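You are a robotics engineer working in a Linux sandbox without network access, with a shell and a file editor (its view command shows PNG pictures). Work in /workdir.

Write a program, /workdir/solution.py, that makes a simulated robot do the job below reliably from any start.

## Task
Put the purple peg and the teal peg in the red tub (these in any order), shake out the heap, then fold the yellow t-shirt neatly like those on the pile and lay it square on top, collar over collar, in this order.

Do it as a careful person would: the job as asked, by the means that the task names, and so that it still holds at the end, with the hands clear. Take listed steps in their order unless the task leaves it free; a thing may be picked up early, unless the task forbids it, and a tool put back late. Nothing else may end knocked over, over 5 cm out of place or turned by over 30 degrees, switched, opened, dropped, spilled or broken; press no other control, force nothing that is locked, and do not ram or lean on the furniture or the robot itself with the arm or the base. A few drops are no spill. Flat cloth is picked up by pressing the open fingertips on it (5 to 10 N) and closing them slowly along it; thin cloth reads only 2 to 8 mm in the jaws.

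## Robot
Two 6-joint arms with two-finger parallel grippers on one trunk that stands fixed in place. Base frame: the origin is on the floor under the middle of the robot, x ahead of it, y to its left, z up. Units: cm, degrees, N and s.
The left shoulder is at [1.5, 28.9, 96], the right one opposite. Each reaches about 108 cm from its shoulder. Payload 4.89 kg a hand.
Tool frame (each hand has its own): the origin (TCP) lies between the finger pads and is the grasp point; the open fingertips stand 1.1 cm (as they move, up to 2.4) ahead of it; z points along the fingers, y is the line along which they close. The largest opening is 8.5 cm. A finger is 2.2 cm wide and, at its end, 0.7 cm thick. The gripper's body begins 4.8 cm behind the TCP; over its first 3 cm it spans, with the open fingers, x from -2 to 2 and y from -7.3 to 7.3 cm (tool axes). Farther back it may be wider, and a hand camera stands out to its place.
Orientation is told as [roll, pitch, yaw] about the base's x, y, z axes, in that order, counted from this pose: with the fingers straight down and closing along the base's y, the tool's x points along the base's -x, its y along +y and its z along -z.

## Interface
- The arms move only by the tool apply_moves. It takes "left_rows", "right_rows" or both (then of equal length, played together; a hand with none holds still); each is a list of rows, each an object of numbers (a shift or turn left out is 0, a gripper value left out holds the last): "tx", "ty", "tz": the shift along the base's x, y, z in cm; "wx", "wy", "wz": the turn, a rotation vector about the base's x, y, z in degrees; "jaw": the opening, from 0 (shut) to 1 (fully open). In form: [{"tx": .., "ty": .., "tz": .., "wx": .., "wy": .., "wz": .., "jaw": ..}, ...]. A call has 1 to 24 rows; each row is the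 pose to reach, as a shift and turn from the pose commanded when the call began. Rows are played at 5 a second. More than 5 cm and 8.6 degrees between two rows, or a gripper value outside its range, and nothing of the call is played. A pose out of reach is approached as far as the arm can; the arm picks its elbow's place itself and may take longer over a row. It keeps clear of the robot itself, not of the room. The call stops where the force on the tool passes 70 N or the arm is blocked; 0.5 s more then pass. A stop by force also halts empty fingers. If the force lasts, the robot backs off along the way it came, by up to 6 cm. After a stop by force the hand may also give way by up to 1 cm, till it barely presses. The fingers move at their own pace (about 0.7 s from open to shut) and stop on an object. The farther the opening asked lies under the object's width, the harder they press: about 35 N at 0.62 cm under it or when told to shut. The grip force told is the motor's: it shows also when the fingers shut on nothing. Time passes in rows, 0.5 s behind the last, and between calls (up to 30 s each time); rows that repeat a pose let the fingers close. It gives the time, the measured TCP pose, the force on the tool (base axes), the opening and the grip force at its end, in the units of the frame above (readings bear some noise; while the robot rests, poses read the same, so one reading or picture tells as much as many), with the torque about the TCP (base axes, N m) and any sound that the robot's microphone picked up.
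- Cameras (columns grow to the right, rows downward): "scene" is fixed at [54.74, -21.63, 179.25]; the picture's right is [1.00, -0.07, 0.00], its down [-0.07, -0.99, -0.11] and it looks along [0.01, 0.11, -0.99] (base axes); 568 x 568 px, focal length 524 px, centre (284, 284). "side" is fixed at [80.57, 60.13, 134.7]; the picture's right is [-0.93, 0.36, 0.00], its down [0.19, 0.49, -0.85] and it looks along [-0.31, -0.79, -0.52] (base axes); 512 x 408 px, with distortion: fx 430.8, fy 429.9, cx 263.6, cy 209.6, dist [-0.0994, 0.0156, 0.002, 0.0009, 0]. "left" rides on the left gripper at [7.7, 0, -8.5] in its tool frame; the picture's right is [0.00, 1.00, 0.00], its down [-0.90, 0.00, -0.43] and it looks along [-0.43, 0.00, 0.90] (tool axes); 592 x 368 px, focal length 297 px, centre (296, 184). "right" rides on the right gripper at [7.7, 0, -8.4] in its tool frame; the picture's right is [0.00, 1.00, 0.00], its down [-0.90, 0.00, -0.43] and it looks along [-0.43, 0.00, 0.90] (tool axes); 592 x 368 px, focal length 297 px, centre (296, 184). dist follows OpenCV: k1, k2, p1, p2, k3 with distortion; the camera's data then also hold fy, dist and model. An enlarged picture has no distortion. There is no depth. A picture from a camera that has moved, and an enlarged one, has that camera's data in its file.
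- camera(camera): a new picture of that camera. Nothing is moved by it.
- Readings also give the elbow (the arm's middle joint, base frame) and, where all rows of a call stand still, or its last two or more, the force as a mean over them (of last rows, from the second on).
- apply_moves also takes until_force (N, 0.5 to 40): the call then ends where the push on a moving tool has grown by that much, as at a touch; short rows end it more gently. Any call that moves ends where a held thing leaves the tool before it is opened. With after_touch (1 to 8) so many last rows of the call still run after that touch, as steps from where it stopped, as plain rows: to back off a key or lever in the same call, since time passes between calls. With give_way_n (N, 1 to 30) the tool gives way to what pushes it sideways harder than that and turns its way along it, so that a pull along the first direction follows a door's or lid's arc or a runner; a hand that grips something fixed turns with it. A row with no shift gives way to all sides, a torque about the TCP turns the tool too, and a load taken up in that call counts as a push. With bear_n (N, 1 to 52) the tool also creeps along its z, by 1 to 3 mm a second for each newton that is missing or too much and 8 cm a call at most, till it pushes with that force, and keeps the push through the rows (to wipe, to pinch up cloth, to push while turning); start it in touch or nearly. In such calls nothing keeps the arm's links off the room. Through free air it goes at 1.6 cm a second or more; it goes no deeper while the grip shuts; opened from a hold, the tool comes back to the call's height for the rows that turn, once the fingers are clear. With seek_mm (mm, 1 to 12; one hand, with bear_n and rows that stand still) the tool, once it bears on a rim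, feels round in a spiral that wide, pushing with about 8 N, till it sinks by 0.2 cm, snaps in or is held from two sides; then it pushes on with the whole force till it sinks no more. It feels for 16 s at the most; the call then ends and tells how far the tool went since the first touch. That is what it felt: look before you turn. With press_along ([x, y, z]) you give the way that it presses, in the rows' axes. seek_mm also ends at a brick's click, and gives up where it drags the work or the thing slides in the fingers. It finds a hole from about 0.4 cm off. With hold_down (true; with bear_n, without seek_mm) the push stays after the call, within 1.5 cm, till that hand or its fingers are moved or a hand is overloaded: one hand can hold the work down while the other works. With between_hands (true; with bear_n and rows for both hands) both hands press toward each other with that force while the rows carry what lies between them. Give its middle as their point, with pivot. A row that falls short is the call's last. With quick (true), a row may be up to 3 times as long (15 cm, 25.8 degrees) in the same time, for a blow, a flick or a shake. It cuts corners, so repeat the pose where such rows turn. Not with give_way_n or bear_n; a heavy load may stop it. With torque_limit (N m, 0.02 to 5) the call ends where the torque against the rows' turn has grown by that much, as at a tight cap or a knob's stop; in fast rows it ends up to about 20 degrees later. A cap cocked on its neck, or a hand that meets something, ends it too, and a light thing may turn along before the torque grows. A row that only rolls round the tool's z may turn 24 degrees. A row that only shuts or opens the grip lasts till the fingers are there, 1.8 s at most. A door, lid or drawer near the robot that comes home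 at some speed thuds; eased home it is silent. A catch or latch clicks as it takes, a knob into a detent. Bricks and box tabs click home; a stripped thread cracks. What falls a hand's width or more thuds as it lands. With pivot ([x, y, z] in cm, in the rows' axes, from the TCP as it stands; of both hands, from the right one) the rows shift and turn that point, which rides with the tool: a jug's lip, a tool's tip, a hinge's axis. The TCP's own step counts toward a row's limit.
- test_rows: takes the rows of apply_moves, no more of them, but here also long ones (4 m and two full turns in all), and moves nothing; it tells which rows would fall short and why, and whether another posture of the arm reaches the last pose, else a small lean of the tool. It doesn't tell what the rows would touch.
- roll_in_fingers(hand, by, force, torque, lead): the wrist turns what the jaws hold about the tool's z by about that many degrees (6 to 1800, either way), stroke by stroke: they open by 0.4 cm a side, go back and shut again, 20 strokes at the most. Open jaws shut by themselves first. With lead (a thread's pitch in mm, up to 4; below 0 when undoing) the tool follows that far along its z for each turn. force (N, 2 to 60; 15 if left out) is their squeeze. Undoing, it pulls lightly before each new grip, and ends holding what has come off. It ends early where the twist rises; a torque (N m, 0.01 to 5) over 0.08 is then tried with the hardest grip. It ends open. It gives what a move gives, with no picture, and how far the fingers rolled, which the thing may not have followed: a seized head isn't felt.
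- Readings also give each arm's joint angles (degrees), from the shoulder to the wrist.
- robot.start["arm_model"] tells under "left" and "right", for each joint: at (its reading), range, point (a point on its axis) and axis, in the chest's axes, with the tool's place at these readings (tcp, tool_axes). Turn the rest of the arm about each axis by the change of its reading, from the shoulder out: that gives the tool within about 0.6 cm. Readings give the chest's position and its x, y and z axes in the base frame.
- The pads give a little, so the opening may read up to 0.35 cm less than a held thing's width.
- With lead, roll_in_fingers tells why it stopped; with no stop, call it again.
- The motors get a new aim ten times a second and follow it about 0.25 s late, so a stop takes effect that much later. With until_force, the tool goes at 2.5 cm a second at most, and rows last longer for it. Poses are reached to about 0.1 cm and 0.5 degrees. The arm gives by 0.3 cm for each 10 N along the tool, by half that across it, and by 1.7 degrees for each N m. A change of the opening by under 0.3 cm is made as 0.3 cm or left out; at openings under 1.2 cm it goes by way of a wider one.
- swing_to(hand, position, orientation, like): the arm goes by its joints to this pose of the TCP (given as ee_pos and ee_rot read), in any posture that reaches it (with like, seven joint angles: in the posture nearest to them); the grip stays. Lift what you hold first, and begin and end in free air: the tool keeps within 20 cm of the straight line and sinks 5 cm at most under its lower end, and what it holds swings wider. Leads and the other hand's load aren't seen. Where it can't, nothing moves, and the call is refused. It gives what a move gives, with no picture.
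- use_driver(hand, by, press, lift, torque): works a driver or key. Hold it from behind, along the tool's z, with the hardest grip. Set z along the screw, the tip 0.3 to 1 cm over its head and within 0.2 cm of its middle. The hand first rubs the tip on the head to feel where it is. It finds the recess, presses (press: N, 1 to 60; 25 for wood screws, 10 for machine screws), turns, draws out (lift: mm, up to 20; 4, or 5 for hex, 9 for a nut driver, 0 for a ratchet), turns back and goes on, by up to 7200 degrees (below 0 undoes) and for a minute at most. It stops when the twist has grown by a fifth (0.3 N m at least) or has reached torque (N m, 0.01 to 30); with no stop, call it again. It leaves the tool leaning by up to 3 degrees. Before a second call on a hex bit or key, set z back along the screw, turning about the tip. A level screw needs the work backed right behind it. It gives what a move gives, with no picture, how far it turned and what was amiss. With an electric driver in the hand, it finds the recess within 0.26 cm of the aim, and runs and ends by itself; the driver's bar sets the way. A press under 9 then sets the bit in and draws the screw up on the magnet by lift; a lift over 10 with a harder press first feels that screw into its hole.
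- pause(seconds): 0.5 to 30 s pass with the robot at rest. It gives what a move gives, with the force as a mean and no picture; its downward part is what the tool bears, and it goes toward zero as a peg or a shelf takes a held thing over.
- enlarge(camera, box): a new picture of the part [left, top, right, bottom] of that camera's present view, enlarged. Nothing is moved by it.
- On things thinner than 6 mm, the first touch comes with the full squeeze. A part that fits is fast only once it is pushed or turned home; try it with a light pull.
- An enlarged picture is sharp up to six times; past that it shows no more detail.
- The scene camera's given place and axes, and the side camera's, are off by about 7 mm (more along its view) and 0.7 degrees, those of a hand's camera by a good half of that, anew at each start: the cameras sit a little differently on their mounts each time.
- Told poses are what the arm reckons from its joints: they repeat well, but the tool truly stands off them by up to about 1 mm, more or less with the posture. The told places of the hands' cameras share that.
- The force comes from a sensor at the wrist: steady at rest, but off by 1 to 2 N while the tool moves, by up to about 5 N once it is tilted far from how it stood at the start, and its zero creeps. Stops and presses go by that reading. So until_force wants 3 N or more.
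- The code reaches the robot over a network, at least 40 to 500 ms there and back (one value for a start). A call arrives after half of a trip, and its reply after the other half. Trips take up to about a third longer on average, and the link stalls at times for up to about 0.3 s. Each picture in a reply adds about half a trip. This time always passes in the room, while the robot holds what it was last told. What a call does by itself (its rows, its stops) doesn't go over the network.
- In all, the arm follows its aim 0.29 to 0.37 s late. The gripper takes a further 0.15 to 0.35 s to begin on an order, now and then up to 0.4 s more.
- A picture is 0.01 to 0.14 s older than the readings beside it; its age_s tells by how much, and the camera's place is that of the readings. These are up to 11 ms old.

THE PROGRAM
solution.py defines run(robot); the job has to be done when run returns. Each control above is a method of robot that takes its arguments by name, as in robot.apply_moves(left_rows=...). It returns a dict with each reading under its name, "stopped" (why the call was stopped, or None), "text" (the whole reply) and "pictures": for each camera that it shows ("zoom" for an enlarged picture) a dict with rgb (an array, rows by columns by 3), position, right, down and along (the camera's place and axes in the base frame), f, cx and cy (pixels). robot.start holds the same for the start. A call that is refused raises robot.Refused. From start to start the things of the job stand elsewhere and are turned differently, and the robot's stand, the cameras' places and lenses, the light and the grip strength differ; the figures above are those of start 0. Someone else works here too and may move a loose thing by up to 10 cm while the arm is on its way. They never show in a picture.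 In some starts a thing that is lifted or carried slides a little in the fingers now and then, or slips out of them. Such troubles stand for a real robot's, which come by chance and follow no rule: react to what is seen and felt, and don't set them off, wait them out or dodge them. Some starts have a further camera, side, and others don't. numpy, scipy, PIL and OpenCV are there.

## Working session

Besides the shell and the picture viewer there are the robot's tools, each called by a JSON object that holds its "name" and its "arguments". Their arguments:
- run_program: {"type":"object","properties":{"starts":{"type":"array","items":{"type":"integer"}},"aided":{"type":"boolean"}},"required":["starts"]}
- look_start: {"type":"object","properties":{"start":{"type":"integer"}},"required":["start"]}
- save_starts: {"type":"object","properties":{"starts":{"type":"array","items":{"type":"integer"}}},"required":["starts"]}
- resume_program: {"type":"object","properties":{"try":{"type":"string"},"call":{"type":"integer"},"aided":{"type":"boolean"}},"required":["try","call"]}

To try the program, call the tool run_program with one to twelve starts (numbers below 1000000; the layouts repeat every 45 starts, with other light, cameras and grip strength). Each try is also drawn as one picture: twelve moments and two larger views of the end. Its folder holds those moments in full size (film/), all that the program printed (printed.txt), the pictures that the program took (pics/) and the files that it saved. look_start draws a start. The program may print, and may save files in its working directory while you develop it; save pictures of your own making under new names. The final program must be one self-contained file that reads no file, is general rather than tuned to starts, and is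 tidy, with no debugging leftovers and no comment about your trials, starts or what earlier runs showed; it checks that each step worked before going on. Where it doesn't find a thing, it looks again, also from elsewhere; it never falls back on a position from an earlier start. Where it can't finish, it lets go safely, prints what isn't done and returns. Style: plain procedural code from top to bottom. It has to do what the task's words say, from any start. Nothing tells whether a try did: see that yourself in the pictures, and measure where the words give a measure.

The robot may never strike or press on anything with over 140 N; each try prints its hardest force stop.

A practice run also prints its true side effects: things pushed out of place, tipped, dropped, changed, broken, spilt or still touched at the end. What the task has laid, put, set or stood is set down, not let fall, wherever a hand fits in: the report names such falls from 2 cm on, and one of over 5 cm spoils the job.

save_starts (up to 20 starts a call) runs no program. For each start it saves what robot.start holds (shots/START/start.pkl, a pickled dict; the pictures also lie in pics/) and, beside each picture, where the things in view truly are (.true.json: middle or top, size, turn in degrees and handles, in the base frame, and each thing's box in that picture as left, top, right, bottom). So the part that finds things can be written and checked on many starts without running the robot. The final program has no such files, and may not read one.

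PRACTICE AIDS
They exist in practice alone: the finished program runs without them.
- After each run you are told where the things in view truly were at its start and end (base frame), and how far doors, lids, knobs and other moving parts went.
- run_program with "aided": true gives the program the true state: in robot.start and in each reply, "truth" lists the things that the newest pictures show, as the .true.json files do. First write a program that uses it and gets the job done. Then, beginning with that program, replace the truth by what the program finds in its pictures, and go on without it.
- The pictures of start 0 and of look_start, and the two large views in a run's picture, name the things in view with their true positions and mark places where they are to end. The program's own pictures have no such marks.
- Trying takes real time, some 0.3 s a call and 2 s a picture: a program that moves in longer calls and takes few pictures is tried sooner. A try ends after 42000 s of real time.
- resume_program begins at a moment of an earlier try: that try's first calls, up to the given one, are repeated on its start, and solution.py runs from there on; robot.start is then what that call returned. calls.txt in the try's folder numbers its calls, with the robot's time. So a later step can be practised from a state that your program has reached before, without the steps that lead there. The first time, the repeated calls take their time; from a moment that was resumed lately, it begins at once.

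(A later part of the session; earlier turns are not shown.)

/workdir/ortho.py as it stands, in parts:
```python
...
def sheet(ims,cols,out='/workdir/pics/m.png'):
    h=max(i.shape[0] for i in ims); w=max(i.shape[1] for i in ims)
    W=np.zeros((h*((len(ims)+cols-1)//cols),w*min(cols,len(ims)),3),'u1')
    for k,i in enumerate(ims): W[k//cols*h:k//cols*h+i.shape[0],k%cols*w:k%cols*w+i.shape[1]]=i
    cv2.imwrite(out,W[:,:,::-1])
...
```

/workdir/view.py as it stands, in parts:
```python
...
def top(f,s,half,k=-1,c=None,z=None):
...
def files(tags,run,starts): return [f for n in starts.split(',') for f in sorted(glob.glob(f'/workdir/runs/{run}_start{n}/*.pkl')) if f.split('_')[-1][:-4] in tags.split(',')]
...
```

View /workdir/pics/m.png

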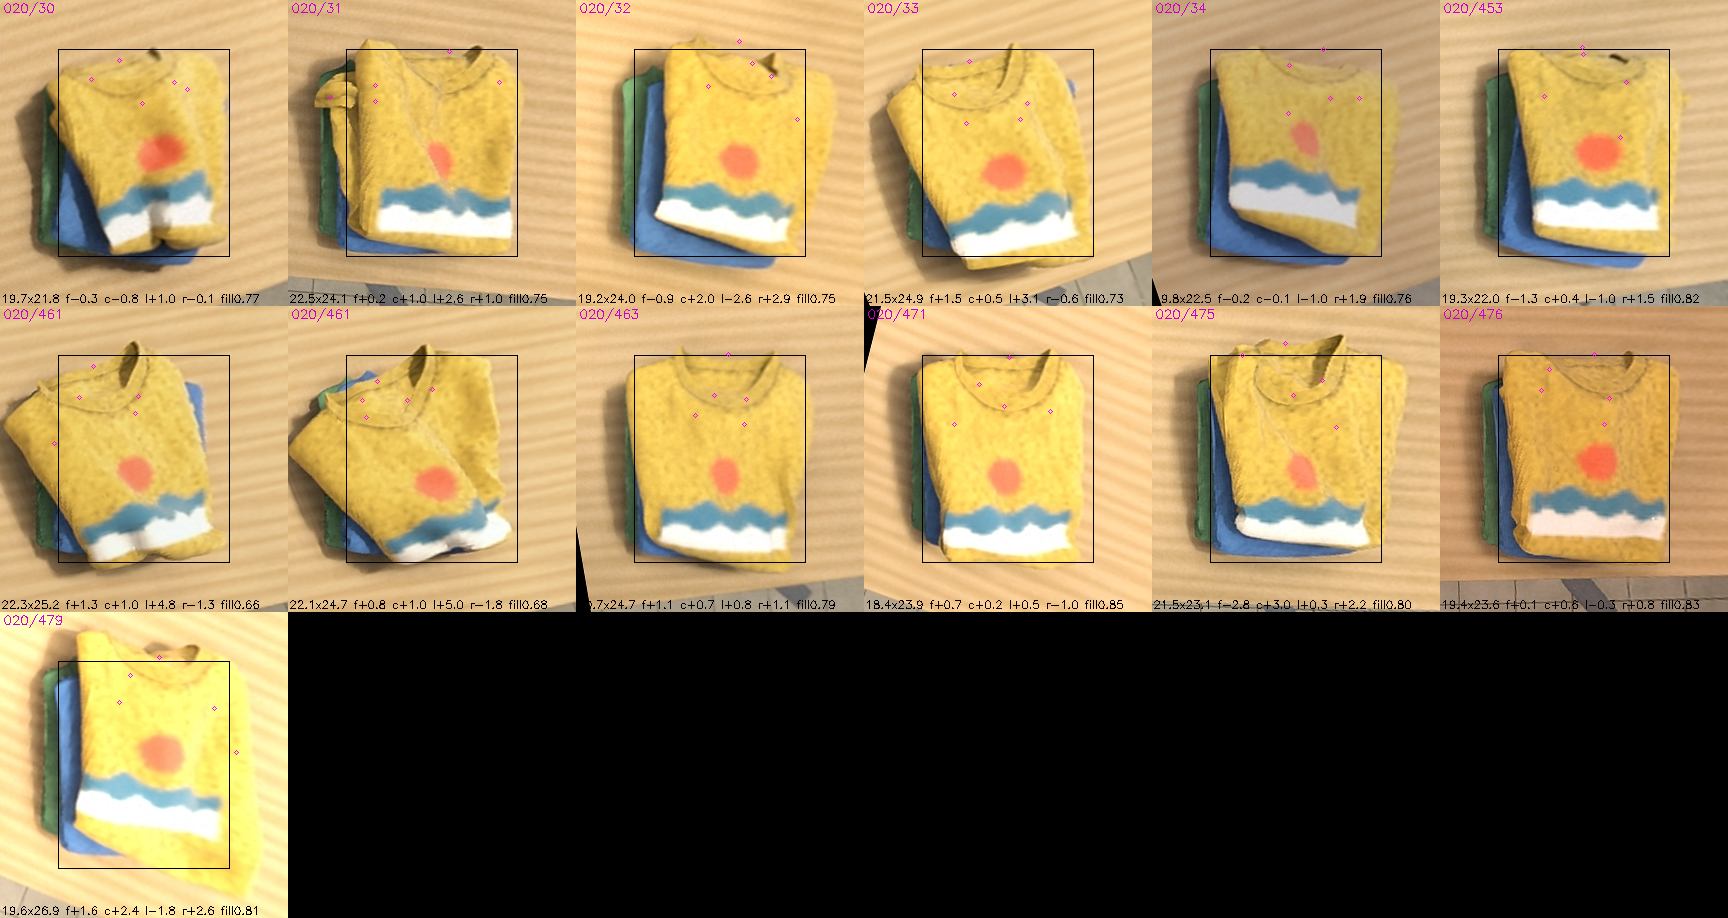

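```bash
cd /workdir && cat view.py lib.py ortho.py; ls runs/020_start31; grep -v "^  \." runs/020_start31/log.txt | cut -c1-220 | tail -42; for n in 30 31 32 33 34 453 461 463 471 475 476 479; do echo $n $(grep -o "real [0-9]*" runs/020_start$n/log.txt | tail -1) $(stat -c %y runs/020_start$n/log.txt); done
```

```text
"""view.py cols px/cm half tag[,tag] run start[,start] [cam index]: top views of the snapshots"""
import pickle,sys,glob,cv2,numpy as np
from ortho import ortho,sheet
def top(f,s,half,k=-1,c=None,z=None):
    d=pickle.load(open(f,'rb')); t=(d['truth'] or {}).get('yellow t-shirt'); tag=f.split('_')[-1][:-4]
    m=None if d['mask'] is None else np.unpackbits(d['mask']).reshape(480,600)
    if tag in('laid','pile'): c=d['pile']['middle']; z=79.5 if tag=='laid' else 78
    if c is None: c=np.argwhere(m).mean(0)/4+[20,-85] if m is not None else t['centre'][:2]
    c=np.round(c); x0,y1=c[0]-half,c[1]+half
    im=ortho(d['pics'][k][1],x0,c[0]+half,c[1]-half,y1,s,z or 74.6).copy(); px=lambda q:(int((q[0]-x0)*s),int((y1-q[1])*s))
    for x in range(int(np.ceil(x0/10)*10),int(c[0]+half),10):
        cv2.putText(im,str(x),(int((x-x0)*s)-8,10),0,.33,(0,0,255))
        for y in range(int(np.floor(y1/10)*10),int(c[1]-half),-10):
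            cv2.circle(im,px((x,y)),1,(0,0,255),-1); cv2.putText(im,str(y),(0,int((y1-y)*s)+4),0,.33,(0,0,255))
    if t:
        for q in list(t['own_corners'])+[t['neck']]: cv2.circle(im,px(q),2,(255,0,255),1)
    cv2.putText(im,f.split('start')[-1][:-4],(3,im.shape[0]-5),0,.42,(200,0,200))
    return im
def files(tags,run,starts): return [f for n in starts.split(',') for f in sorted(glob.glob(f'/workdir/runs/{run}_start{n}/*.pkl')) if f.split('_')[-1][:-4] in tags.split(',')]
if __name__=='__main__':
    cols,s,half,tags,run,starts=sys.argv[1:7]; k=int(sys.argv[7]) if len(sys.argv)>7 else -1
    if half=='raw':
        ims=[]
        for f in files(tags,run,starts):
            ps=pickle.load(open(f,'rb'))['pics']
            for c,p,_ in (ps if len(sys.argv)<8 else [ps[k]]):
                im=cv2.resize(p['rgb'],None,fx=float(s),fy=float(s),interpolation=cv2.INTER_AREA); cv2.putText(im,f.split('start')[-1][:-4]+' '+c,(3,12),0,.42,(255,0,255)); ims.append(im)
        sheet(ims,int(cols))
    else: sheet([top(f,float(s),float(half),k) for f in files(tags,run,starts)],int(cols))
import os,glob,pickle,numpy as np,cv2
os.makedirs('/tmp/mk/y_start0',exist_ok=True); os.chdir('/tmp/mk/y_start0'); exec(open('/workdir/solution.py').read()); os.chdir('/workdir')
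note=lambda *a:None
def load(f):
    d=pickle.load(open(f,'rb')); ps=[]
    for c,p,w in d['pics']:
        p=dict(p); p['tint']=tints(p['rgb'])
        if w is not None:
            rows,columns=np.indices(p['rgb'].shape[:2]); p['tint'][((rows-p['cy'])/p['f']>0.13)&(abs(columns-p['cx'])/p['f']>(w/2-1)/10.8)]=np.nan
        ps.append(p)
    state['table']=d['table']; return d,ps
def last(run,n,tag): return sorted(glob.glob(f'/workdir/runs/{run}_start{n}/*_{tag}.pkl'))[-1]
def setup(run,n): d,ps=load(last(run,n,'survey')); map_table(ps); return d,ps
import pickle,sys,cv2,numpy as np
def project(p,P):
    d=P-p['position']; z=d@p['along']
    return p['cx']+p['f']*(d@p['right'])/z, p['cy']+p['f']*(d@p['down'])/z, z
def ortho(p,x0,x1,y0,y1,s,z=74.3):
    xs=np.arange(x0,x1,1/s); ys=np.arange(y1,y0,-1/s)
    X,Y=np.meshgrid(xs,ys); u,v,w=project(p,np.dstack([X,Y,np.full_like(X,z)]))
    u[w<=0]=-9
    return cv2.remap(np.ascontiguousarray(p['rgb']),u.astype('f4'),v.astype('f4'),cv2.INTER_CUBIC)
def view(f,cam,s=8,half=30,z=74.3,c=None):
    d=pickle.load(open(f,'rb')); t=[t for t in (d['truth'] or []) if t['name']=='yellow t-shirt']
    if c is None: c=np.round(t[0]['centre'][:2])
    x0,y1=c[0]-half,c[1]+half
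    im=ortho(d['pics'][cam],x0,c[0]+half,c[1]-half,y1,s,z).copy()
    for x in range(int(np.ceil(x0/10)*10),int(c[0]+half),10):
        cv2.line(im,(int((x-x0)*s),0),(int((x-x0)*s),8),(0,0,255),1); cv2.putText(im,str(x),(int((x-x0)*s)-8,20),0,.35,(0,0,255))
        for y in range(int(np.floor(y1/10)*10),int(c[1]-half),-10):
            cv2.circle(im,(int((x-x0)*s),int((y1-y)*s)),1,(0,0,255),-1); cv2.putText(im,str(y),(0,int((y1-y)*s)+4),0,.35,(0,0,255))
    if t:
        for q in list(t[0]['own_corners'])+[t[0]['neck']]: cv2.circle(im,(int((q[0]-x0)*s),int((y1-q[1])*s)),3,(255,0,255),1)
    cv2.putText(im,f.replace('runs/','')+' '+cam,(3,im.shape[0]-5),0,.4,(255,0,255))
    return im
def sheet(ims,cols,out='/workdir/pics/m.png'):
    h=max(i.shape[0] for i in ims); w=max(i.shape[1] for i in ims)
    W=np.zeros((h*((len(ims)+cols-1)//cols),w*min(cols,len(ims)),3),'u1')
    for k,i in enumerate(ims): W[k//cols*h:k//cols*h+i.shape[0],k%cols*w:k%cols*w+i.shape[1]]=i
    cv2.imwrite(out,W[:,:,::-1])
if __name__=='__main__':
    sheet([view(*a.split(':'),s=float(sys.argv[2])) for a in sys.argv[3:]],int(sys.argv[1]))
01_survey.pkl
02_peg.pkl
03_pegs.pkl
04_peg.pkl
05_tub.pkl
06_peg.pkl
07_tub.pkl
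08_pegs.pkl
09_pile.pkl
10_pile.pkl
11_heap.pkl
12_site.png
13_lay1.pkl
14_site.png
15_lay2.pkl
16_side.pkl
17_side.pkl
18_bundle.pkl
19_site.png
20_pile.pkl
21_bundle.pkl
22_drag.pkl
23_laid.pkl
calls.txt
film
film.png
log.txt
pics
printed.txt
solution.py
collar detail 0.0127 0.0042
pile {origin:[100.2 -46.6] axis:<51.5> width:17.56 length:20.67 middle:[107.1 -38. ] sides:[8.926 8.982] area:353.8 height:4}
collar detail 0.0127 0.0042
pile felt {origin:[100.2 -46.7] axis:<51.5> width:17.61 length:20.69 middle:[107.1 -38. ] sides:[8.955 8.948] area:355.4 height:3.965}
TRUTH heap {centre:[84.4 6.5 77.2] top_z:85.1 own_corners:[[79.2 0.6 74.1] [83.6 6.3 74.1] [94.8 3.1 74.1] [75.1 8.1 74.1]] lies_open:0.2 neck:[91.9 10.9 74.5]}
site 0.608 [ 73. -19.] 90
ends {left:[74.7  7.4] right:[93.9  3.5]}
TRUTH lay1 {centre:[74.5 -10.9 74.3] top_z:77.9 own_corners:[[62.8 4.2 74.2] [91.6 4.2 74.2] [95.2 -18.9 74.3] [56.1 -12.2 65.1]] lies_open:0.57 neck:[74.4 -7.9 74.7]}
area 848.1 604.2
print 1.875 0 0 0
site 0.3404 [63.  0.] 0
hem [[61.2  4.9] [90.3  3.5]] False
swing {left:[ 99.   14.5 119.   90.   40.   -5.    0. ] right:[ 99.  -14.5 119.   90.   40.    5.    0. ]} {left:[65.7 14.  75.3 90.  30.   0.   0. ] right:[ 65.7 -14.   75.3  90.   30.    0.    0. ]} [0 0]
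frame {origin:[63.  -0.8] axis:<-5.6> width:32.22 length:40.33 middle:[83.  -2.8] sides:[23.75 19.17] area:1366}
TRUTH lay2 {centre:[83.8 -1.8 74.5] top_z:76.7 own_corners:[[65.3 -14 74.2] [64 15.9 74.3] [95.3 19.7 74.3] [92.6 -16.6 74.1]] lies_open:0.9 neck:[103.3 -3.7 74.2]}
widths [31.9 32.2 32.2 32.2 32.2 32.2 32.2]
side left {left:[94.1 19.7] right:[67.  14.9]} [63.7  6.4] <88.4>
TRUTH side {centre:[83.4 -5.6 74.6] top_z:77.9 own_corners:[[65.1 -13.5 74.2] [64.6 -0.1 77.5] [94.2 -8.7 75.7] [92.4 -16.5 74.1]] lies_open:0.64 neck:[103.1 -3.5 74.2]}
side left {} [63.7  6.4] <88.4>
excess -0.4 -1.104
side right {left:[ 64.  -16.1] right:[ 93.6 -22.3]} [62.2 -8.4] <-95.9>
TRUTH side {centre:[83.7 -2.7 74.9] top_z:77.9 own_corners:[[65.8 -4.6 77] [64.7 3.8 77.1] [94.2 -8.3 75.6] [95.7 -7.3 77.3]] lies_open:0.44 neck:[103 -3.8 74.2]}
side right {} [62.2 -8.4] <-95.9>
excess 0.1487 0.02202
strip {origin:[62.1 -1. ] axis:<-5.6> width:15.36 length:40.9 middle:[82.5 -3. ] sides:[8.882 7.903] area:638.4}
nearer 1.68
bundle {origin:[80.2 -3.6] axis:<8.4> width:18.34 length:22.79 middle:[91.5 -2. ] sides:[10.45 11.16] area:382.2}
TRUTH bundle {centre:[91.2 -2.5 75.5] top_z:80 own_corners:[[99 -7.5 76.1] [100 5.6 74.2] [93.7 -8.5 75.4] [95.7 -7.3 76.3]] lies_open:0.27 neck:[102.5 -4 74.2]}
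site 0.1663 [86. -2.] 125
flip -63.41 {left:[  75.9   23.6  100.7 -145.    -8.6    2.3    0. ] right:[ 65.4  16.3 100.7  35.   -8.6   7.3   0. ]} {left:[  89.5    4.1   75.6 -145.     6.4    7.3    0. ] right:[79.  -3.2 75.6 35.  -8.6 12.3  0. ]}
collar detail 0.0128 0.0041
pile {origin:[100.3 -46.6] axis:<51.5> width:17.61 length:20.63 middle:[107.1 -38. ] sides:[8.959 8.985] area:355.5 height:3.965}
bundle {origin:[86.4 -1.5] axis:<127.9> width:19.12 length:23.42 middle:[79.2  7.8] sides:[10.8 10.1] area:413.7}
TRUTH bundle {centre:[80.2 7.1 75.5] top_z:77.9 own_corners:[[69.3 4.7 74.5] [80.3 17.3 74.5] [72.8 7.2 76.1] [72.7 8.4 74.3]] lies_open:0.28 neck:[73.5 17.1 74.2]}
inset 2.3
path miss 0.7833 slant 31.31 13.27 reach 108.8
drag [-8.7 -6.3] [105.8 -50.5] held [90.3  4.8 74.7 37.9 25.2 19.7  0. ] stop [113.1 -35.7] -49.24 -75.66 16.46
DRAG [113.1 -35.7  88.9 -11.3  48.    8.6   0. ] error -14.65 miss 0.7833 swerve 1.519
TRUTH drag {centre:[111.7 -27.7 79.7] top_z:89.9 own_corners:[[104.9 -18.5 74.6] [121.2 -27.9 75.1] [109.2 -20.9 76.4] [109.7 -20.5 74.5]] lies_open:0.23 neck:[119.3 -21 74.2]}
END [106.6 -49.5  79.5 -37.7  25.   -0.3   0. ]
laid {origin:[100.8 -46.3] axis:<52.7> width:19.72 length:21.78 middle:[107.4 -37.7] sides:[11.26 10.91] area:408.3} beyond [0.1 1.  1.2 1.4] short [0.9 0.7 0.7 0.7]
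TRUTH laid {centre:[107.9 -37.4 79.5] top_z:82.3 own_corners:[[103 -26 78.2] [118.5 -36.8 79.3] [106.6 -29.6 80.5] [107.7 -28.2 79.3]] lies_open:0.28 neck:[116.5 -30.6 77.6]}
30 real 6980 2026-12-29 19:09:54.128046387 +0000
31 real 7177 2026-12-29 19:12:02.704040613 +0000
32 real 6741 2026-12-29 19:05:53.208057206 +0000
33 real 6770 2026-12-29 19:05:15.757942824 +0000
34 real 9895 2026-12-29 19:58:31.807915357 +0000
453 real 6667 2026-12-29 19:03:34.320063444 +0000
461 real 8748 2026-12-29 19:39:18.749874610 +0000
463 real 6225 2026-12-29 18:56:13.344083247 +0000
471 real 6081 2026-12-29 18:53:50.352089669 +0000
475 real 6664 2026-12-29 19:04:37.380060612 +0000
476 real 6670 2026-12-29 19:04:43.676060329 +0000
479 real 6785 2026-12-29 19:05:34.900058028 +0000
```

```bash
cd /workdir && cat > /tmp/st.py <<'EOF'
import sys; sys.path.insert(0,'/workdir')
from view import *
ims=[]
for n in sys.argv[2].split(','):
    fs=files('lay2,side,bundle,drag,laid',sys.argv[1],n); tags=[f.split('_')[-1][:-4] for f in fs]
    li=tags.index('laid'); l2=max(i for i in range(li) if tags[i]=='lay2'); sd=max(i for i in range(li) if tags[i]=='side'); bs=[i for i in range(li) if tags[i]=='bundle']
    for i,(s,h) in zip((l2,sd,bs[0],bs[-1],li-1,li),((5,28),(5,28),(8,17.5),(8,17.5),(7,20),(8,17.5))): ims.append(top(fs[i],s,h))
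sheet(ims,6)
EOF
python3 /tmp/st.py 020 31,34,475,479,32
```

```text
(no output)
```

View /workdir/pics/m.png

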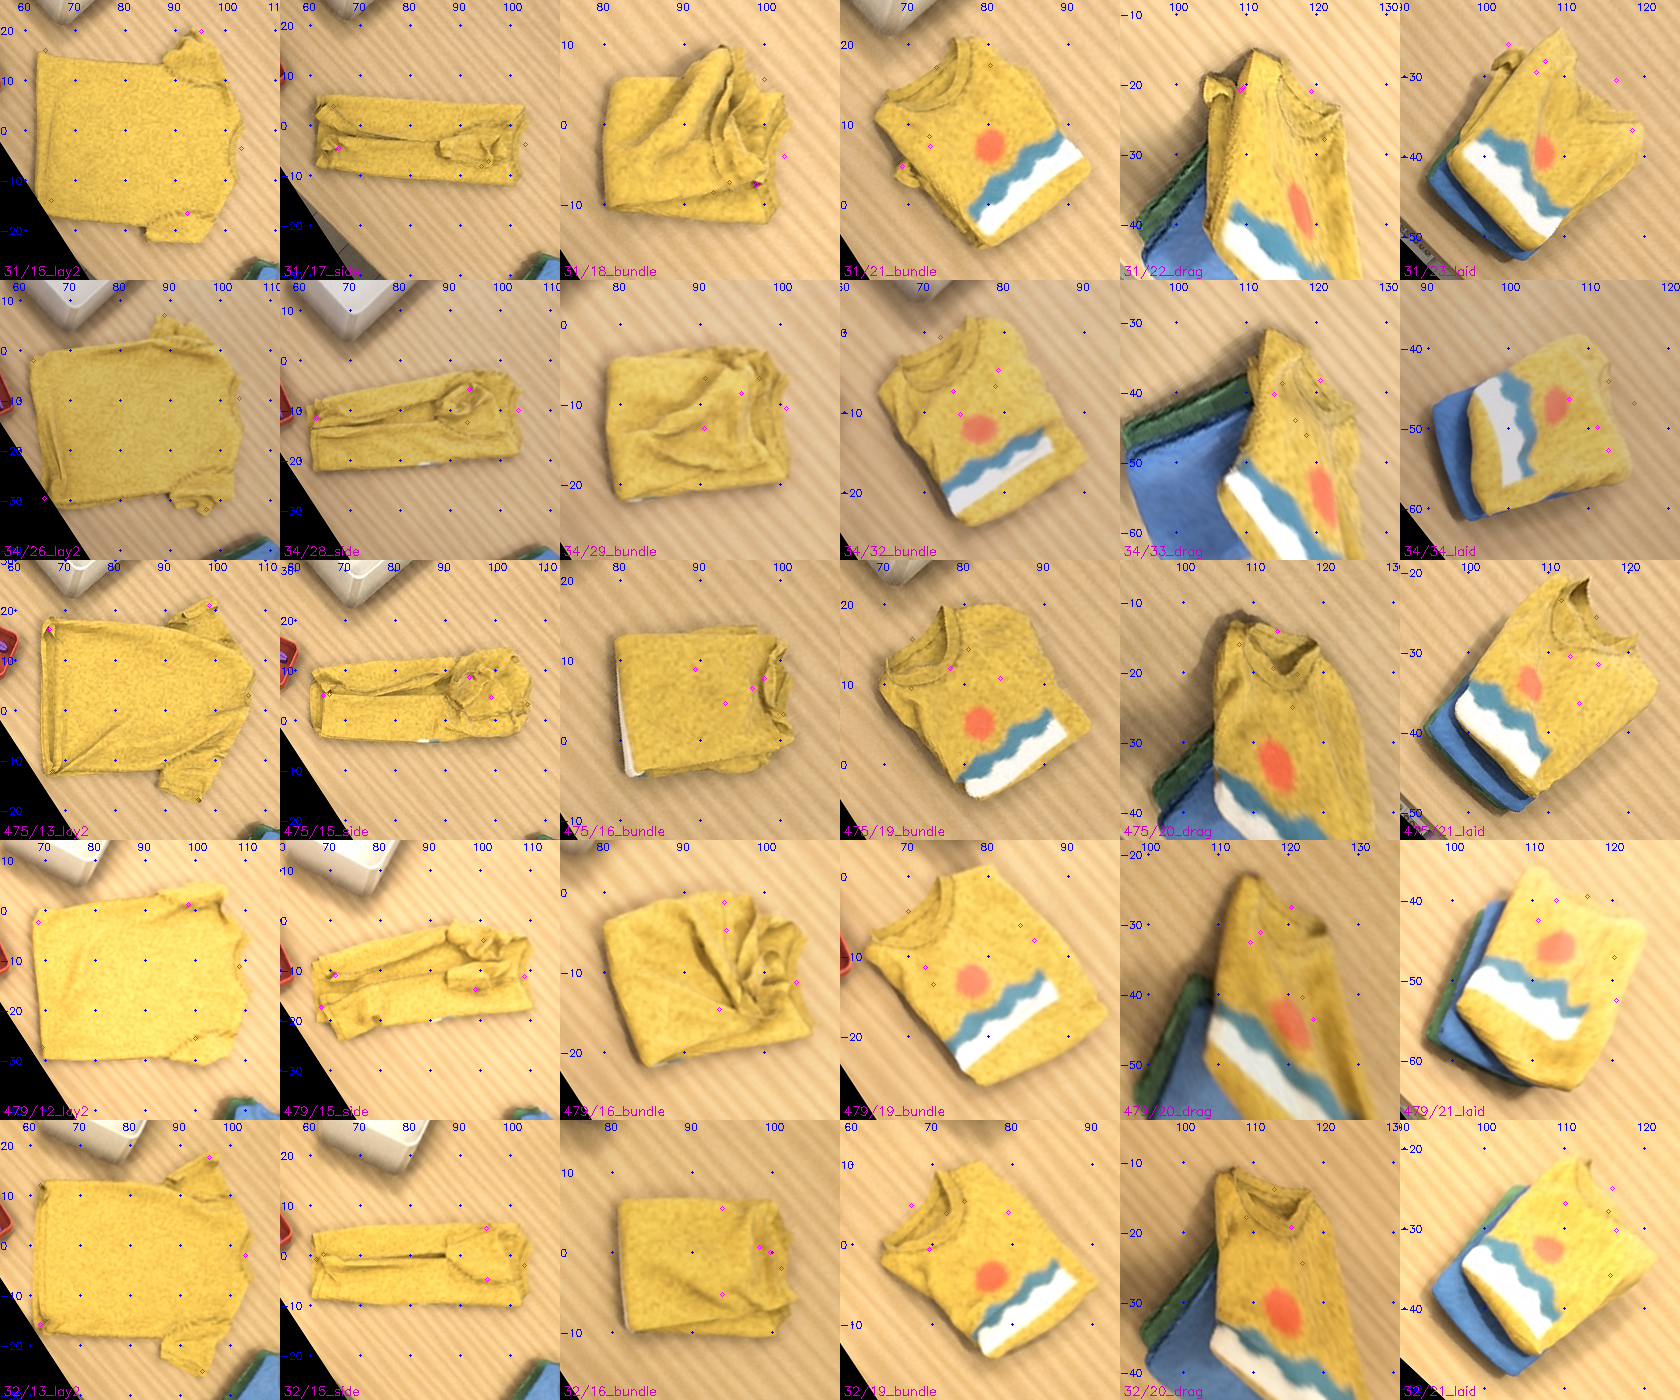

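```bash
cd /workdir && for n in 31 479 34 32 475; do echo == $n; awk '/^strip/{p=1} /^bundle/{p=0} p' runs/020_start$n/log.txt | cut -c1-330; done
```

```text
== 31
strip {origin:[62.1 -1. ] axis:<-5.6> width:15.36 length:40.9 middle:[82.5 -3. ] sides:[8.882 7.903] area:638.4}
  . travel<pinch n11  clk 212 real 3604 | [ 62.5   4.4  76.1 -95.6  -0.2   0. ] F[ 0.3 -0.3  0.2] w4.20 | [62.5 -6.4 76.1 84.3  0.2  0.1] F[ 0.2 -0.2  0.3] w4.24  
  . pinch<pinch_edge n3 {until_force:28} clk 213.7 real 3668 | [ 62.8   4.3  74.3 -95.5   0.7  -0.3] F[ 1.7  0.6 12.3] w4.28 | [62.8 -6.4 74.3 84.2  1.   0.1] F[ 1.7 -0.9 10.6] w4.32  
  . pinch<pinch_edge n5  clk 220.2 real 4152 | [ 64.1   4.2  74.6 -95.5   0.2  -0.4] F[-2.4 -0.5 12.9] w0.48 | [64.  -6.5 74.6 84.4  0.6  0.2] F[-4.3 -0.4 14.2] w0.60  
nearer 1.68
  . carry_over<fold_hem_up n19  clk 224.9 real 4332 | [ 98.1   1.8  76.8 -95.8  18.1 -14.1] F[-0.9 -0.4  0.6] w0.28 | [96.6 -9.  76.7 84.5  8.2 15.9] F[0.9 0.3 1.7] w0.24  
  . release<carry_over n1  clk 226.4 real 4409 | [ 98.1   1.9  76.8 -95.8  18.1 -14.1] F[-0.6  0.5  0.4] w2.96 | [96.6 -9.  76.8 84.4  8.2 15.9] F[0.9 0.1 1.4] w3.04  
  . release<carry_over n4  clk 227.9 real 4477 | [102.    1.6  81.7 -95.4  27.9 -18.7] F[-1.  -0.4 -1.5] w2.96 | [100.5  -9.3  81.8  84.2  18.3  16. ] F[1.2 0.4 1.2] w3.04  
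  . travel<look n11  clk 231.1 real 4575 | [ 78.1   5.2 114.9 -32.9  10.1  -6.8] F[0.1 0.1 0.3] w8.52 | [ 80.4 -11.6 114.4  33.    7.7   4.7] F[0.4 0.4 0.5] w8.52  
== 479
strip {origin:[ 66.9 -16.1] axis:<14.3> width:17.36 length:43.16 middle:[ 87.8 -10.8] sides:[8.859 12.42] area:742.4}
  . travel<pinch n17  clk 209.1 real 4055 | [ 66.4 -10.2  76.7 -85.7   1.9 -24. ] F[ 0.4 -0.3  1.4] w4.25 | [ 70.8 -22.   76.2 -75.7  -0.    0.1] F[0.  0.1 0. ] w4.25  
  . pinch<pinch_edge n3 {until_force:28} clk 210.7 real 4091 | [ 66.4 -10.2  74.6 -85.7   2.2 -24.1] F[-0.4 -0.6  5.7] w4.27 | [ 70.9 -22.   74.1 -75.7   0.3   0.3] F[-0.4 -0.4  5.7] w4.27  
  . pinch<pinch_edge n5  clk 217.7 real 4302 | [ 67.8  -9.7  74.8 -85.8   2.  -24.2] F[-0.2 -0.9  5. ] w0.17 | [ 72.4 -21.7  74.3 -75.7   0.2   0.1] F[1.1 0.2 6.7] w0.19  
nearer 7.765
  . fold_hem_up<run n6  clk 219.6 real 4362 | [ 62.3 -11.   80.5 -85.8   2.  -24. ] F[ 0.5 -0.6  0.9] w0.17 | [ 66.9 -23.1  80.  -75.7   0.    0. ] F[ 0.2  0.7 -0.1] w0.19  
  . carry_over<fold_hem_up n18  clk 224 real 4548 | [ 96.9  -1.4  77.  -86.   18.5 -13.6] F[-0.8 -0.2  0.5] w0.17 | [ 99.1 -14.1  76.9 -75.5  13.3   7. ] F[0.1 0.  0. ] w0.19  
  . release<carry_over n1  clk 225.5 real 4608 | [ 96.9  -1.4  76.9 -86.   18.5 -13.6] F[-0.8  0.   0.3] w2.95 | [ 99.1 -14.1  76.8 -75.5  13.2   6.9] F[ 0.1 -0.1  0.1] w3.00  
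  . release<carry_over n4  clk 227.1 real 4661 | [100.6  -0.3  82.  -86.   28.3 -13.7] F[-0.7  0.5 -0.5] w2.95 | [102.8 -13.   81.8 -75.6  23.4   6.8] F[ 0.7 -0.5 -1.1] w3.00  
  . travel<look n16  clk 231 real 4680 | [ 77.5  -0.8 115.1 -33.   10.3  -6.5] F[ 0.   0.4 -0.3] w8.52 | [ 79.8 -17.7 114.5  33.1   7.6   5. ] F[ 0.5  0.3 -0.3] w8.52  
== 34
strip {origin:[ 62.  -15.1] axis:<7.5> width:15.77 length:42.12 middle:[ 82.9 -12.4] sides:[9.004 9.166] area:691.9}
  . travel<pinch n11  clk 390.8 real 8088 | [ 62.   -9.7  76.2 -42.6  -3.    2.8] F[0.5 0.8 0.6] w4.20 | [ 63.2 -20.4  76.1  97.5   0.1   0.1] F[ 0.5 -0.9  0. ] w4.16  
  . pinch<pinch_edge n3 {until_force:28} clk 392.5 real 8124 | [ 62.1  -9.7  74.3 -42.5  -2.5   2.9] F[-1.2  2.8 11.2] w4.28 | [ 63.5 -20.3  74.3  97.4   0.8   0.1] F[ 1.2 -2.5 10.4] w4.28  
  . pinch<pinch_edge n5  clk 399 real 8290 | [ 63.6  -9.5  74.6 -42.4  -2.4   2.6] F[ 0.5  3.1 10. ] w0.29 | [ 64.7 -20.1  74.5  97.5   0.4  -0.2] F[-2.9 -1.2 12.8] w0.40  
nearer 5.446
  . fold_hem_up<run n5  clk 400.8 real 8331 | [ 60.2  -9.9  80.1 -42.5  -3.    3. ] F[0.  0.3 0.5] w0.29 | [ 61.5 -20.6  80.   97.5  -0.    0.2] F[ 0.3 -0.8 -0.5] w0.25  
  . carry_over<fold_hem_up n17  clk 405 real 8422 | [ 92.8  -4.9  76.8 -42.8  12.8 -11.8] F[ 0.1 -0.4  0.4] w0.29 | [ 94.7 -15.3  76.8  97.5   3.1   3.1] F[-0.3 -1.4  0.1] w0.25  
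  . release<carry_over n1  clk 406.6 real 8466 | [ 92.7  -4.9  76.8 -42.8  12.8 -11.8] F[ 0.4 -0.6  0.5] w3.00 | [ 94.7 -15.3  76.8  97.4   3.1   3.1] F[-0.4 -0.9  0.1] w3.04  
  . release<carry_over n4  clk 408.1 real 8502 | [ 96.6  -4.3  81.8 -42.7  22.9 -11.7] F[ 0.8 -0.2 -0.7] w3.00 | [ 98.6 -14.9  81.8  97.5  13.3   3.1] F[-0.2 -1.6  0.1] w3.04  
  . travel<look n11  clk 411.1 real 8518 | [ 73.8  -2.6 114.8 -33.2  10.   -6.7] F[ 0.4  0.4 -0.1] w8.51 | [ 76.  -19.5 114.4  33.    7.6   4.8] F[ 0.2 -1.3 -0.2] w8.47  
== 32
strip {origin:[60.  -1.5] axis:<0.5> width:15.08 length:43.22 middle:[81.6 -1.3] sides:[8.043 8.581] area:671.3}
  . travel<pinch n11  clk 228.3 real 3882 | [ 60.6   3.1  76.4 -89.4   0.2 -12. ] F[ 1.  -0.5  0.1] w4.16 | [60.6 -6.4 76.  90.7 -0.1 -0. ] F[-0.3  1.4  0. ] w4.24  
  . pinch<pinch_edge n3 {until_force:28} clk 230.3 real 3964 | [ 60.7   3.   74.3 -89.4   0.6 -12.1] F[ 0.5 -0.5  6.7] w4.20 | [60.7 -6.4 74.1 90.7  0.5  0.1] F[-0.3  0.9  9.6] w4.32  
  . pinch<pinch_edge n5  clk 237.2 real 4220 | [ 62.1   3.1  74.5 -89.6   0.4 -12.3] F[ 0.2 -1.4  7.2] w0.36 | [62.  -6.4 74.3 90.5  0.1  0.1] F[-1.2  2.  11.5] w0.40  
nearer 2.781
  . fold_hem_up<run n4  clk 239 real 4281 | [ 61.6   3.1  80.2 -89.5   0.3 -12.2] F[ 1.1 -1.2 -0.8] w0.36 | [61.5 -6.5 79.9 90.5 -0.2 -0.1] F[-0.5  1.9  0.1] w0.36  
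  . carry_over<fold_hem_up n18  clk 243.7 real 4463 | [ 96.6   4.2  76.9 -89.7  12.8 -10.5] F[-0.2  0.8  1.1] w0.36 | [97.1 -5.3 76.7 90.4 12.8 14.8] F[-1.9  0.9 -0.1] w0.36  
  . release<carry_over n1  clk 245.5 real 4543 | [ 96.6   4.2  76.8 -89.7  12.8 -10.4] F[0.4 0.1 0.7] w3.04 | [97.1 -5.3 76.7 90.3 12.8 14.8] F[-1.5  1.2 -0.1] w2.96  
  . release<carry_over n4  clk 247.4 real 4612 | [100.5   4.3  81.8 -89.8  22.9 -15.6] F[-0.4 -0.8  0. ] w3.04 | [101.1  -5.1  81.6  90.6  22.9  14.7] F[-0.5  1.8  0.1] w2.96  
  . travel<look n10  clk 250.5 real 4621 | [ 78.    6.3 114.4 -32.9   7.8  -4.8] F[ 0.5  0.4 -0.6] w8.53 | [ 77.9  -8.9 114.3  33.    7.8   5.2] F[-0.9  1.  -0.2] w8.53  
== 475
strip {origin:[63.1  3.4] axis:<1.6> width:15.54 length:43.39 middle:[84.8  4.1] sides:[9.548 8.27] area:686.1}
  . travel<pinch n11  clk 237.3 real 3771 | [ 64.2   8.3  76.4 -88.2   0.4 -11.8] F[0.5 0.3 1.2] w4.25 | [64.3 -1.8 76.2 91.5 -0.2 -0. ] F[0.2 0.2 0.3] w4.19  
  . pinch<pinch_edge n3 {until_force:28} clk 239.4 real 3928 | [ 64.2   8.3  74.3 -88.3   0.7 -11.8] F[0.5 0.3 5.7] w4.28 | [64.4 -1.8 74.2 91.5  0.2  0.1] F[-0.1 -0.3  7.4] w4.25  
  . pinch<pinch_edge n5  clk 246.7 real 4239 | [ 65.7   8.4  74.5 -88.5   0.7 -11.9] F[1.4 0.2 4.2] w0.40 | [65.9 -1.7 74.4 91.4  0.2  0.2] F[-0.8  0.   6.2] w0.56  
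nearer 6.934
  . fold_hem_up<run n5  clk 248.9 real 4320 | [ 60.9   8.3  80.3 -88.5   0.5 -11.9] F[1.4 0.5 0.7] w0.40 | [61.1 -1.9 80.1 91.4  0.1  0.1] F[0.2 0.4 0.1] w0.49  
  . carry_over<fold_hem_up n18  clk 253.6 real 4504 | [ 95.5  10.   76.9 -88.7   7.8  -5.3] F[0.7 0.5 0.2] w0.40 | [96.2 -0.1 76.8 91.6 17.7  9.4] F[-1.3 -0.3  0.5] w0.49  
  . release<carry_over n1  clk 255.6 real 4585 | [ 95.5  10.   76.9 -88.7   7.9  -5.3] F[1.  0.5 0.1] w3.01 | [96.2 -0.1 76.9 91.6 17.8  9.5] F[-1.3 -0.5  0.1] w2.95  
  . release<carry_over n4  clk 257.5 real 4647 | [ 99.4  10.2  81.9 -88.5  17.9  -5.5] F[0.4 2.2 0. ] w3.01 | [100.1   0.1  81.9  91.5  27.6  14.2] F[-1.6 -0.4 -0.2] w3.01  
  . travel<look n10  clk 260.7 real 4669 | [ 77.2  11.8 114.5 -33.1   7.4  -4.8] F[ 0.4  0.1 -0.5] w8.51 | [ 77.1  -3.6 114.5  32.9   7.6   5.2] F[-0.4 -0.7  0.3] w8.51  
```

```bash
cd /workdir && cat > /tmp/b1.py <<'EOF'
import sys; sys.path.insert(0,'/workdir')
from view import *
ims=[]
for run in sys.argv[1].split(','):
  for dn in sorted(glob.glob(f'/workdir/runs/{run}_start*')):
    fs=sorted(glob.glob(dn+'/*_bundle.pkl'))
    if len(fs)>int(sys.argv[2]): ims.append(top(fs[int(sys.argv[2])],6.5,16))
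sheet(ims,9)
EOF
python3 /tmp/b1.py 017,018,019,020 0
```

```text
(no output)
```

View /workdir/pics/m.png

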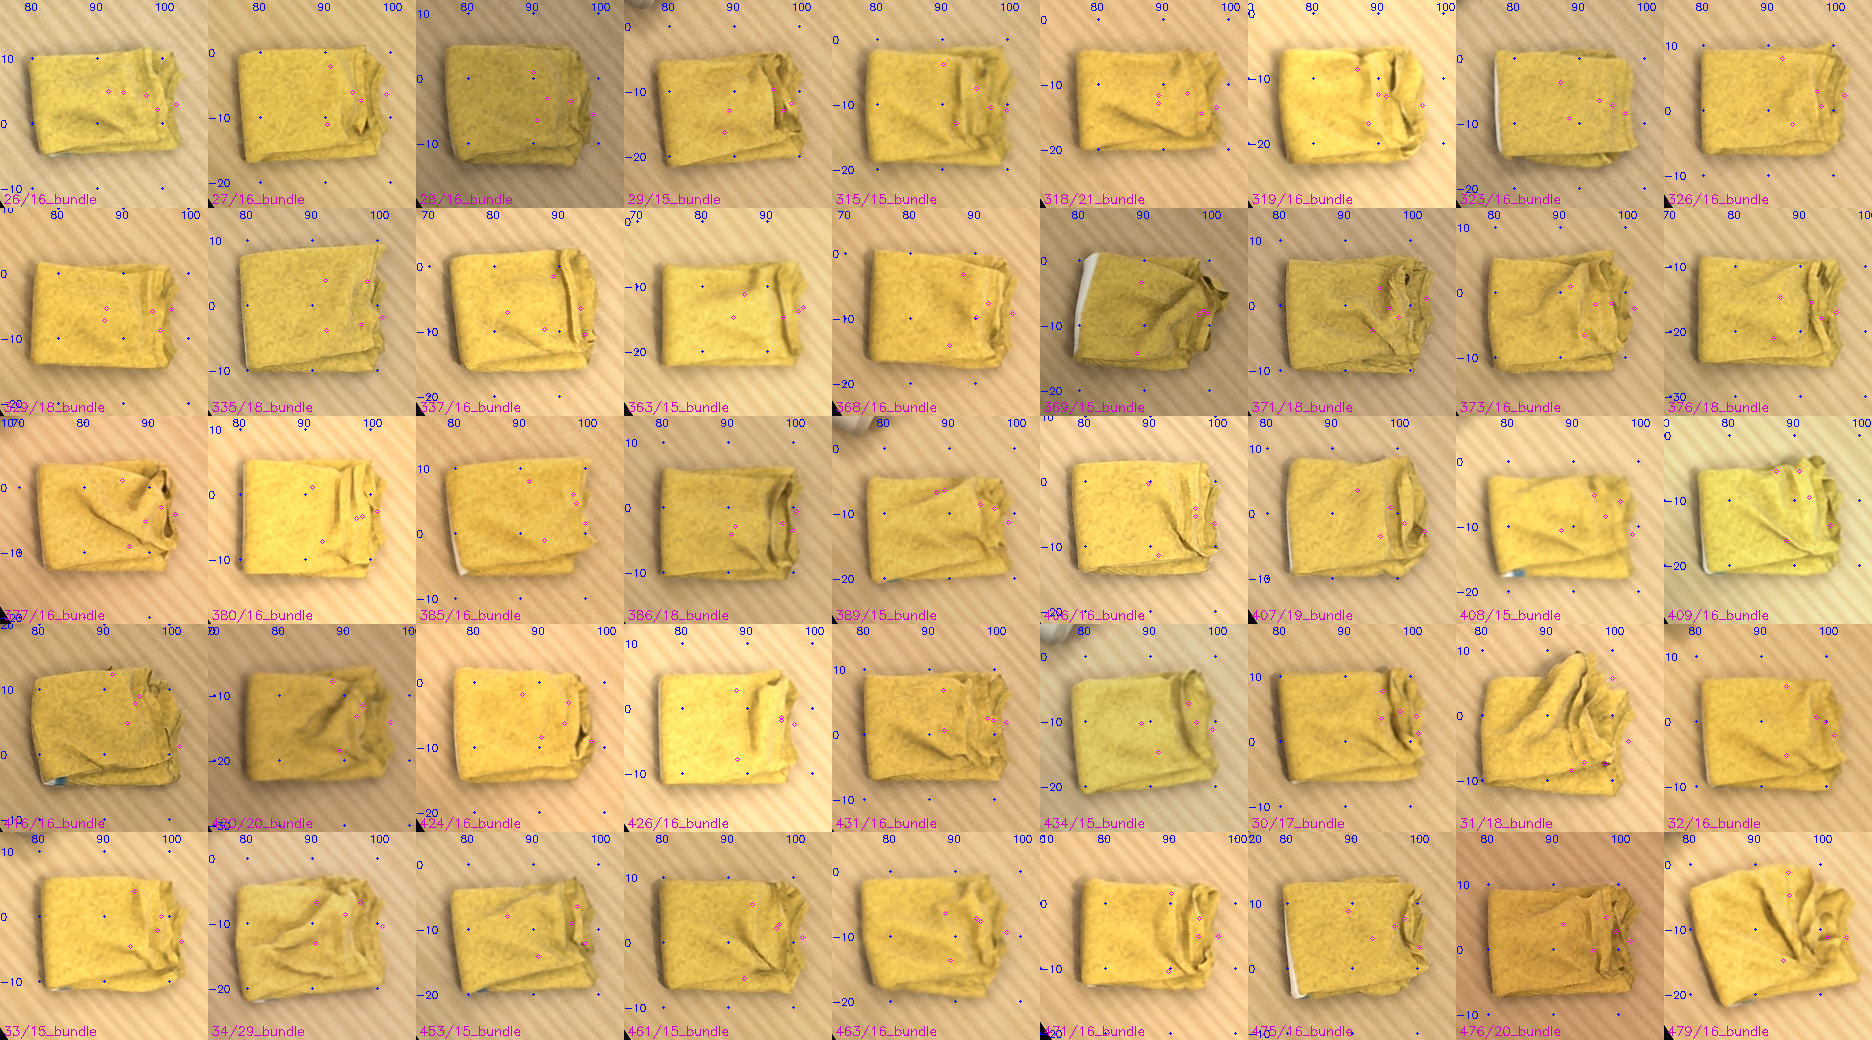

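```bash
cd /workdir && python3 score.py 018,019 | cut -c1-150
```

```text
018 363  19.3x23.2 f+1.9 c-1.6 l+1.4 r-1.0 fill0.81 own 18.2x22.7 a+4 fill 0.85 out 1.7 neck [9.7 1. ] (0.1, 4.2) seen pile off [-0.9  0.2] 1.0
364 -
018 368  19.2x24.2 f-0.0 c+1.3 l-0.3 r+0.6 fill0.83 own 19.0x23.2 a-4 fill 0.85 out 1.6 neck [11.4 -2.2] (-0.1, 4.0) seen pile off [0.4 0.1] 0.8
018 369  20.0x22.6 f-1.9 c+1.6 l-0.1 r+1.2 fill0.87 own 19.9x21.8 a-4 fill 0.88 out 1.1 neck [11.4 -3.1] (1.3, 3.9) seen pile off [ 0.6 -0.3] 0.5
018 371  20.7x24.2 f+1.1 c+0.1 l+0.8 r+1.0 fill0.81 own 20.3x23.8 a+5 fill 0.82 out 1.8 neck [11.6 -0.9] (-0.1, 3.9) seen pile off [-0.5 -0.9] 0.8
018 373  20.4x23.2 f-0.3 c+0.6 l+1.1 r+0.4 fill0.84 own 20.2x22.8 a-1 fill 0.85 out 1.3 neck [11.7 -1.5] (-0.2, 4.3) seen pile off [-0.1  0.4] 0.5
018 376  19.3x23.9 f-0.2 c+1.2 l-0.4 r+0.8 fill0.81 own 19.3x22.4 a-8 fill 0.85 out 1.3 neck [11.8 -2.9] (-0.5, 3.9) seen pile off [ 0.5 -0.3] 0.6
018 377  19.5x22.4 f-1.3 c+0.8 l+0.2 r+0.3 fill0.79 own 19.2x22.1 a+1 fill 0.79 out 1.8 neck [11.6 -2. ] (-0.1, 4.4) seen pile off [0.5 0. ] 1.3
018 380  19.8x22.9 f-1.8 c+1.7 l+0.0 r+0.9 fill0.86 own 19.4x22.6 a-3 fill 0.86 out 1.4 neck [12.2 -1.9] (-0.7, 3.9) seen pile off [ 0.3 -0.4] 1.7
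018 385  19.4x22.8 f-1.2 c+1.1 l+1.5 r-1.0 fill0.78 own 18.8x21.8 a+9 fill 0.83 out 1.7 neck [10.9  2.5] (0.3, 4.0) seen pile off [ 0.2 -0.1] 1.2
018 386  20.2x22.5 f-0.1 c-0.3 l+2.5 r-1.2 fill0.81 own 18.9x21.8 a+7 fill 0.87 out 1.6 neck [10.4  0.5] (0.1, 4.2) seen pile off [-0.5 -0. ] 1.3
018 389  18.2x23.9 f+1.6 c-0.5 l+0.6 r-1.3 fill0.87 own 18.0x23.7 a-0 fill 0.87 out 1.3 neck [10.7  0.3] (0.1, 3.8) seen pile off [-0.6  0.3] 0.8
019 406  19.7x24.0 f+0.3 c+0.8 l+0.5 r+0.3 fill0.83 own 19.5x23.7 a+0 fill 0.83 out 1.2 neck [11.5 -0.1] (-0.1, 4.0) seen pile off [0.5 0.1] 1.2
019 407  19.6x23.3 f-1.7 c+2.1 l+0.0 r+0.7 fill0.83 own 18.9x23.6 a+5 fill 0.83 out 1.5 neck [12.3  1.4] (0.1, 4.9) seen pile off [ 0.5 -0.4] 0.5
019 408  19.5x23.1 f+0.5 c-0.4 l+2.0 r-1.5 fill0.79 own 17.5x23.7 a+9 fill 0.83 out 1.5 neck [11.3  3. ] (-0.1, 4.0) seen pile off [0.2 0.1] 1.2
019 409  19.0x24.5 f-1.3 c+2.9 l-1.1 r+1.2 fill0.79 own 19.0x22.8 a-7 fill 0.83 out 1.8 neck [12.4  0.3] (0.1, 3.9) seen pile off [ 0.4 -0.6] 0.7
412 -
019 416  21.6x24.4 f+0.7 c+0.7 l+4.1 r-1.4 fill0.74 own 19.6x25.5 a+22 fill 0.76 out 1.6 neck [10.7  7.6] (-0.4, 3.7) seen pile off [-0.   0.1] 0.3
019 416  22.4x22.6 f+0.9 c-1.2 l+5.4 r-1.9 fill0.73 own 22.2x22.3 a-0 fill 0.73 out 1.9 neck [8.3 9.5] (-0.2, 4.7) seen pile off [-0.1  0.1] 0.3
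417 -
019 420  19.2x23.6 f-0.2 c+0.9 l-1.1 r+1.5 fill0.82 own 18.9x22.0 a-7 fill 0.88 out 1.6 neck [12.  -2.8] (-0.5, 3.6) seen pile off [0.1 0. ] 0.8
019 424  19.0x23.5 f-1.0 c+1.7 l-0.3 r+0.4 fill0.85 own 18.8x23.1 a-5 fill 0.86 out 1.3 neck [13.   1.6] (-0.5, 4.7) seen pile off [ 0.3 -0.3] 1.0
019 426  20.5x22.5 f-2.6 c+2.2 l+3.3 r-1.7 fill0.77 own 19.3x21.8 a+10 fill 0.83 out 2.1 neck [12.4  1.5] (-1.1, 3.9) seen pile off [2.3 1.9] 9.3
019 426  21.7x22.9 f-1.2 c+1.1 l+2.8 r+0.0 fill0.80 own 21.4x22.3 a+5 fill 0.82 out 1.7 neck [10.8  0.4] (0.5, 3.8) seen pile off [0.2 0.2] 1.6
019 431  19.7x22.7 f+0.2 c-0.5 l+1.5 r-0.7 fill0.82 own 19.1x22.5 a+1 fill 0.83 out 1.4 neck [11.3  0.5] (0.0, 4.0) seen pile off [-0.3  0.1] 0.8
019 434  19.5x24.2 f-0.5 c+1.8 l-0.6 r+1.2 fill0.80 own 19.7x22.7 a-6 fill 0.83 out 1.8 neck [12.3 -0.1] (-1.3, 3.4) seen pile off [-0.  0.] 0.8
```

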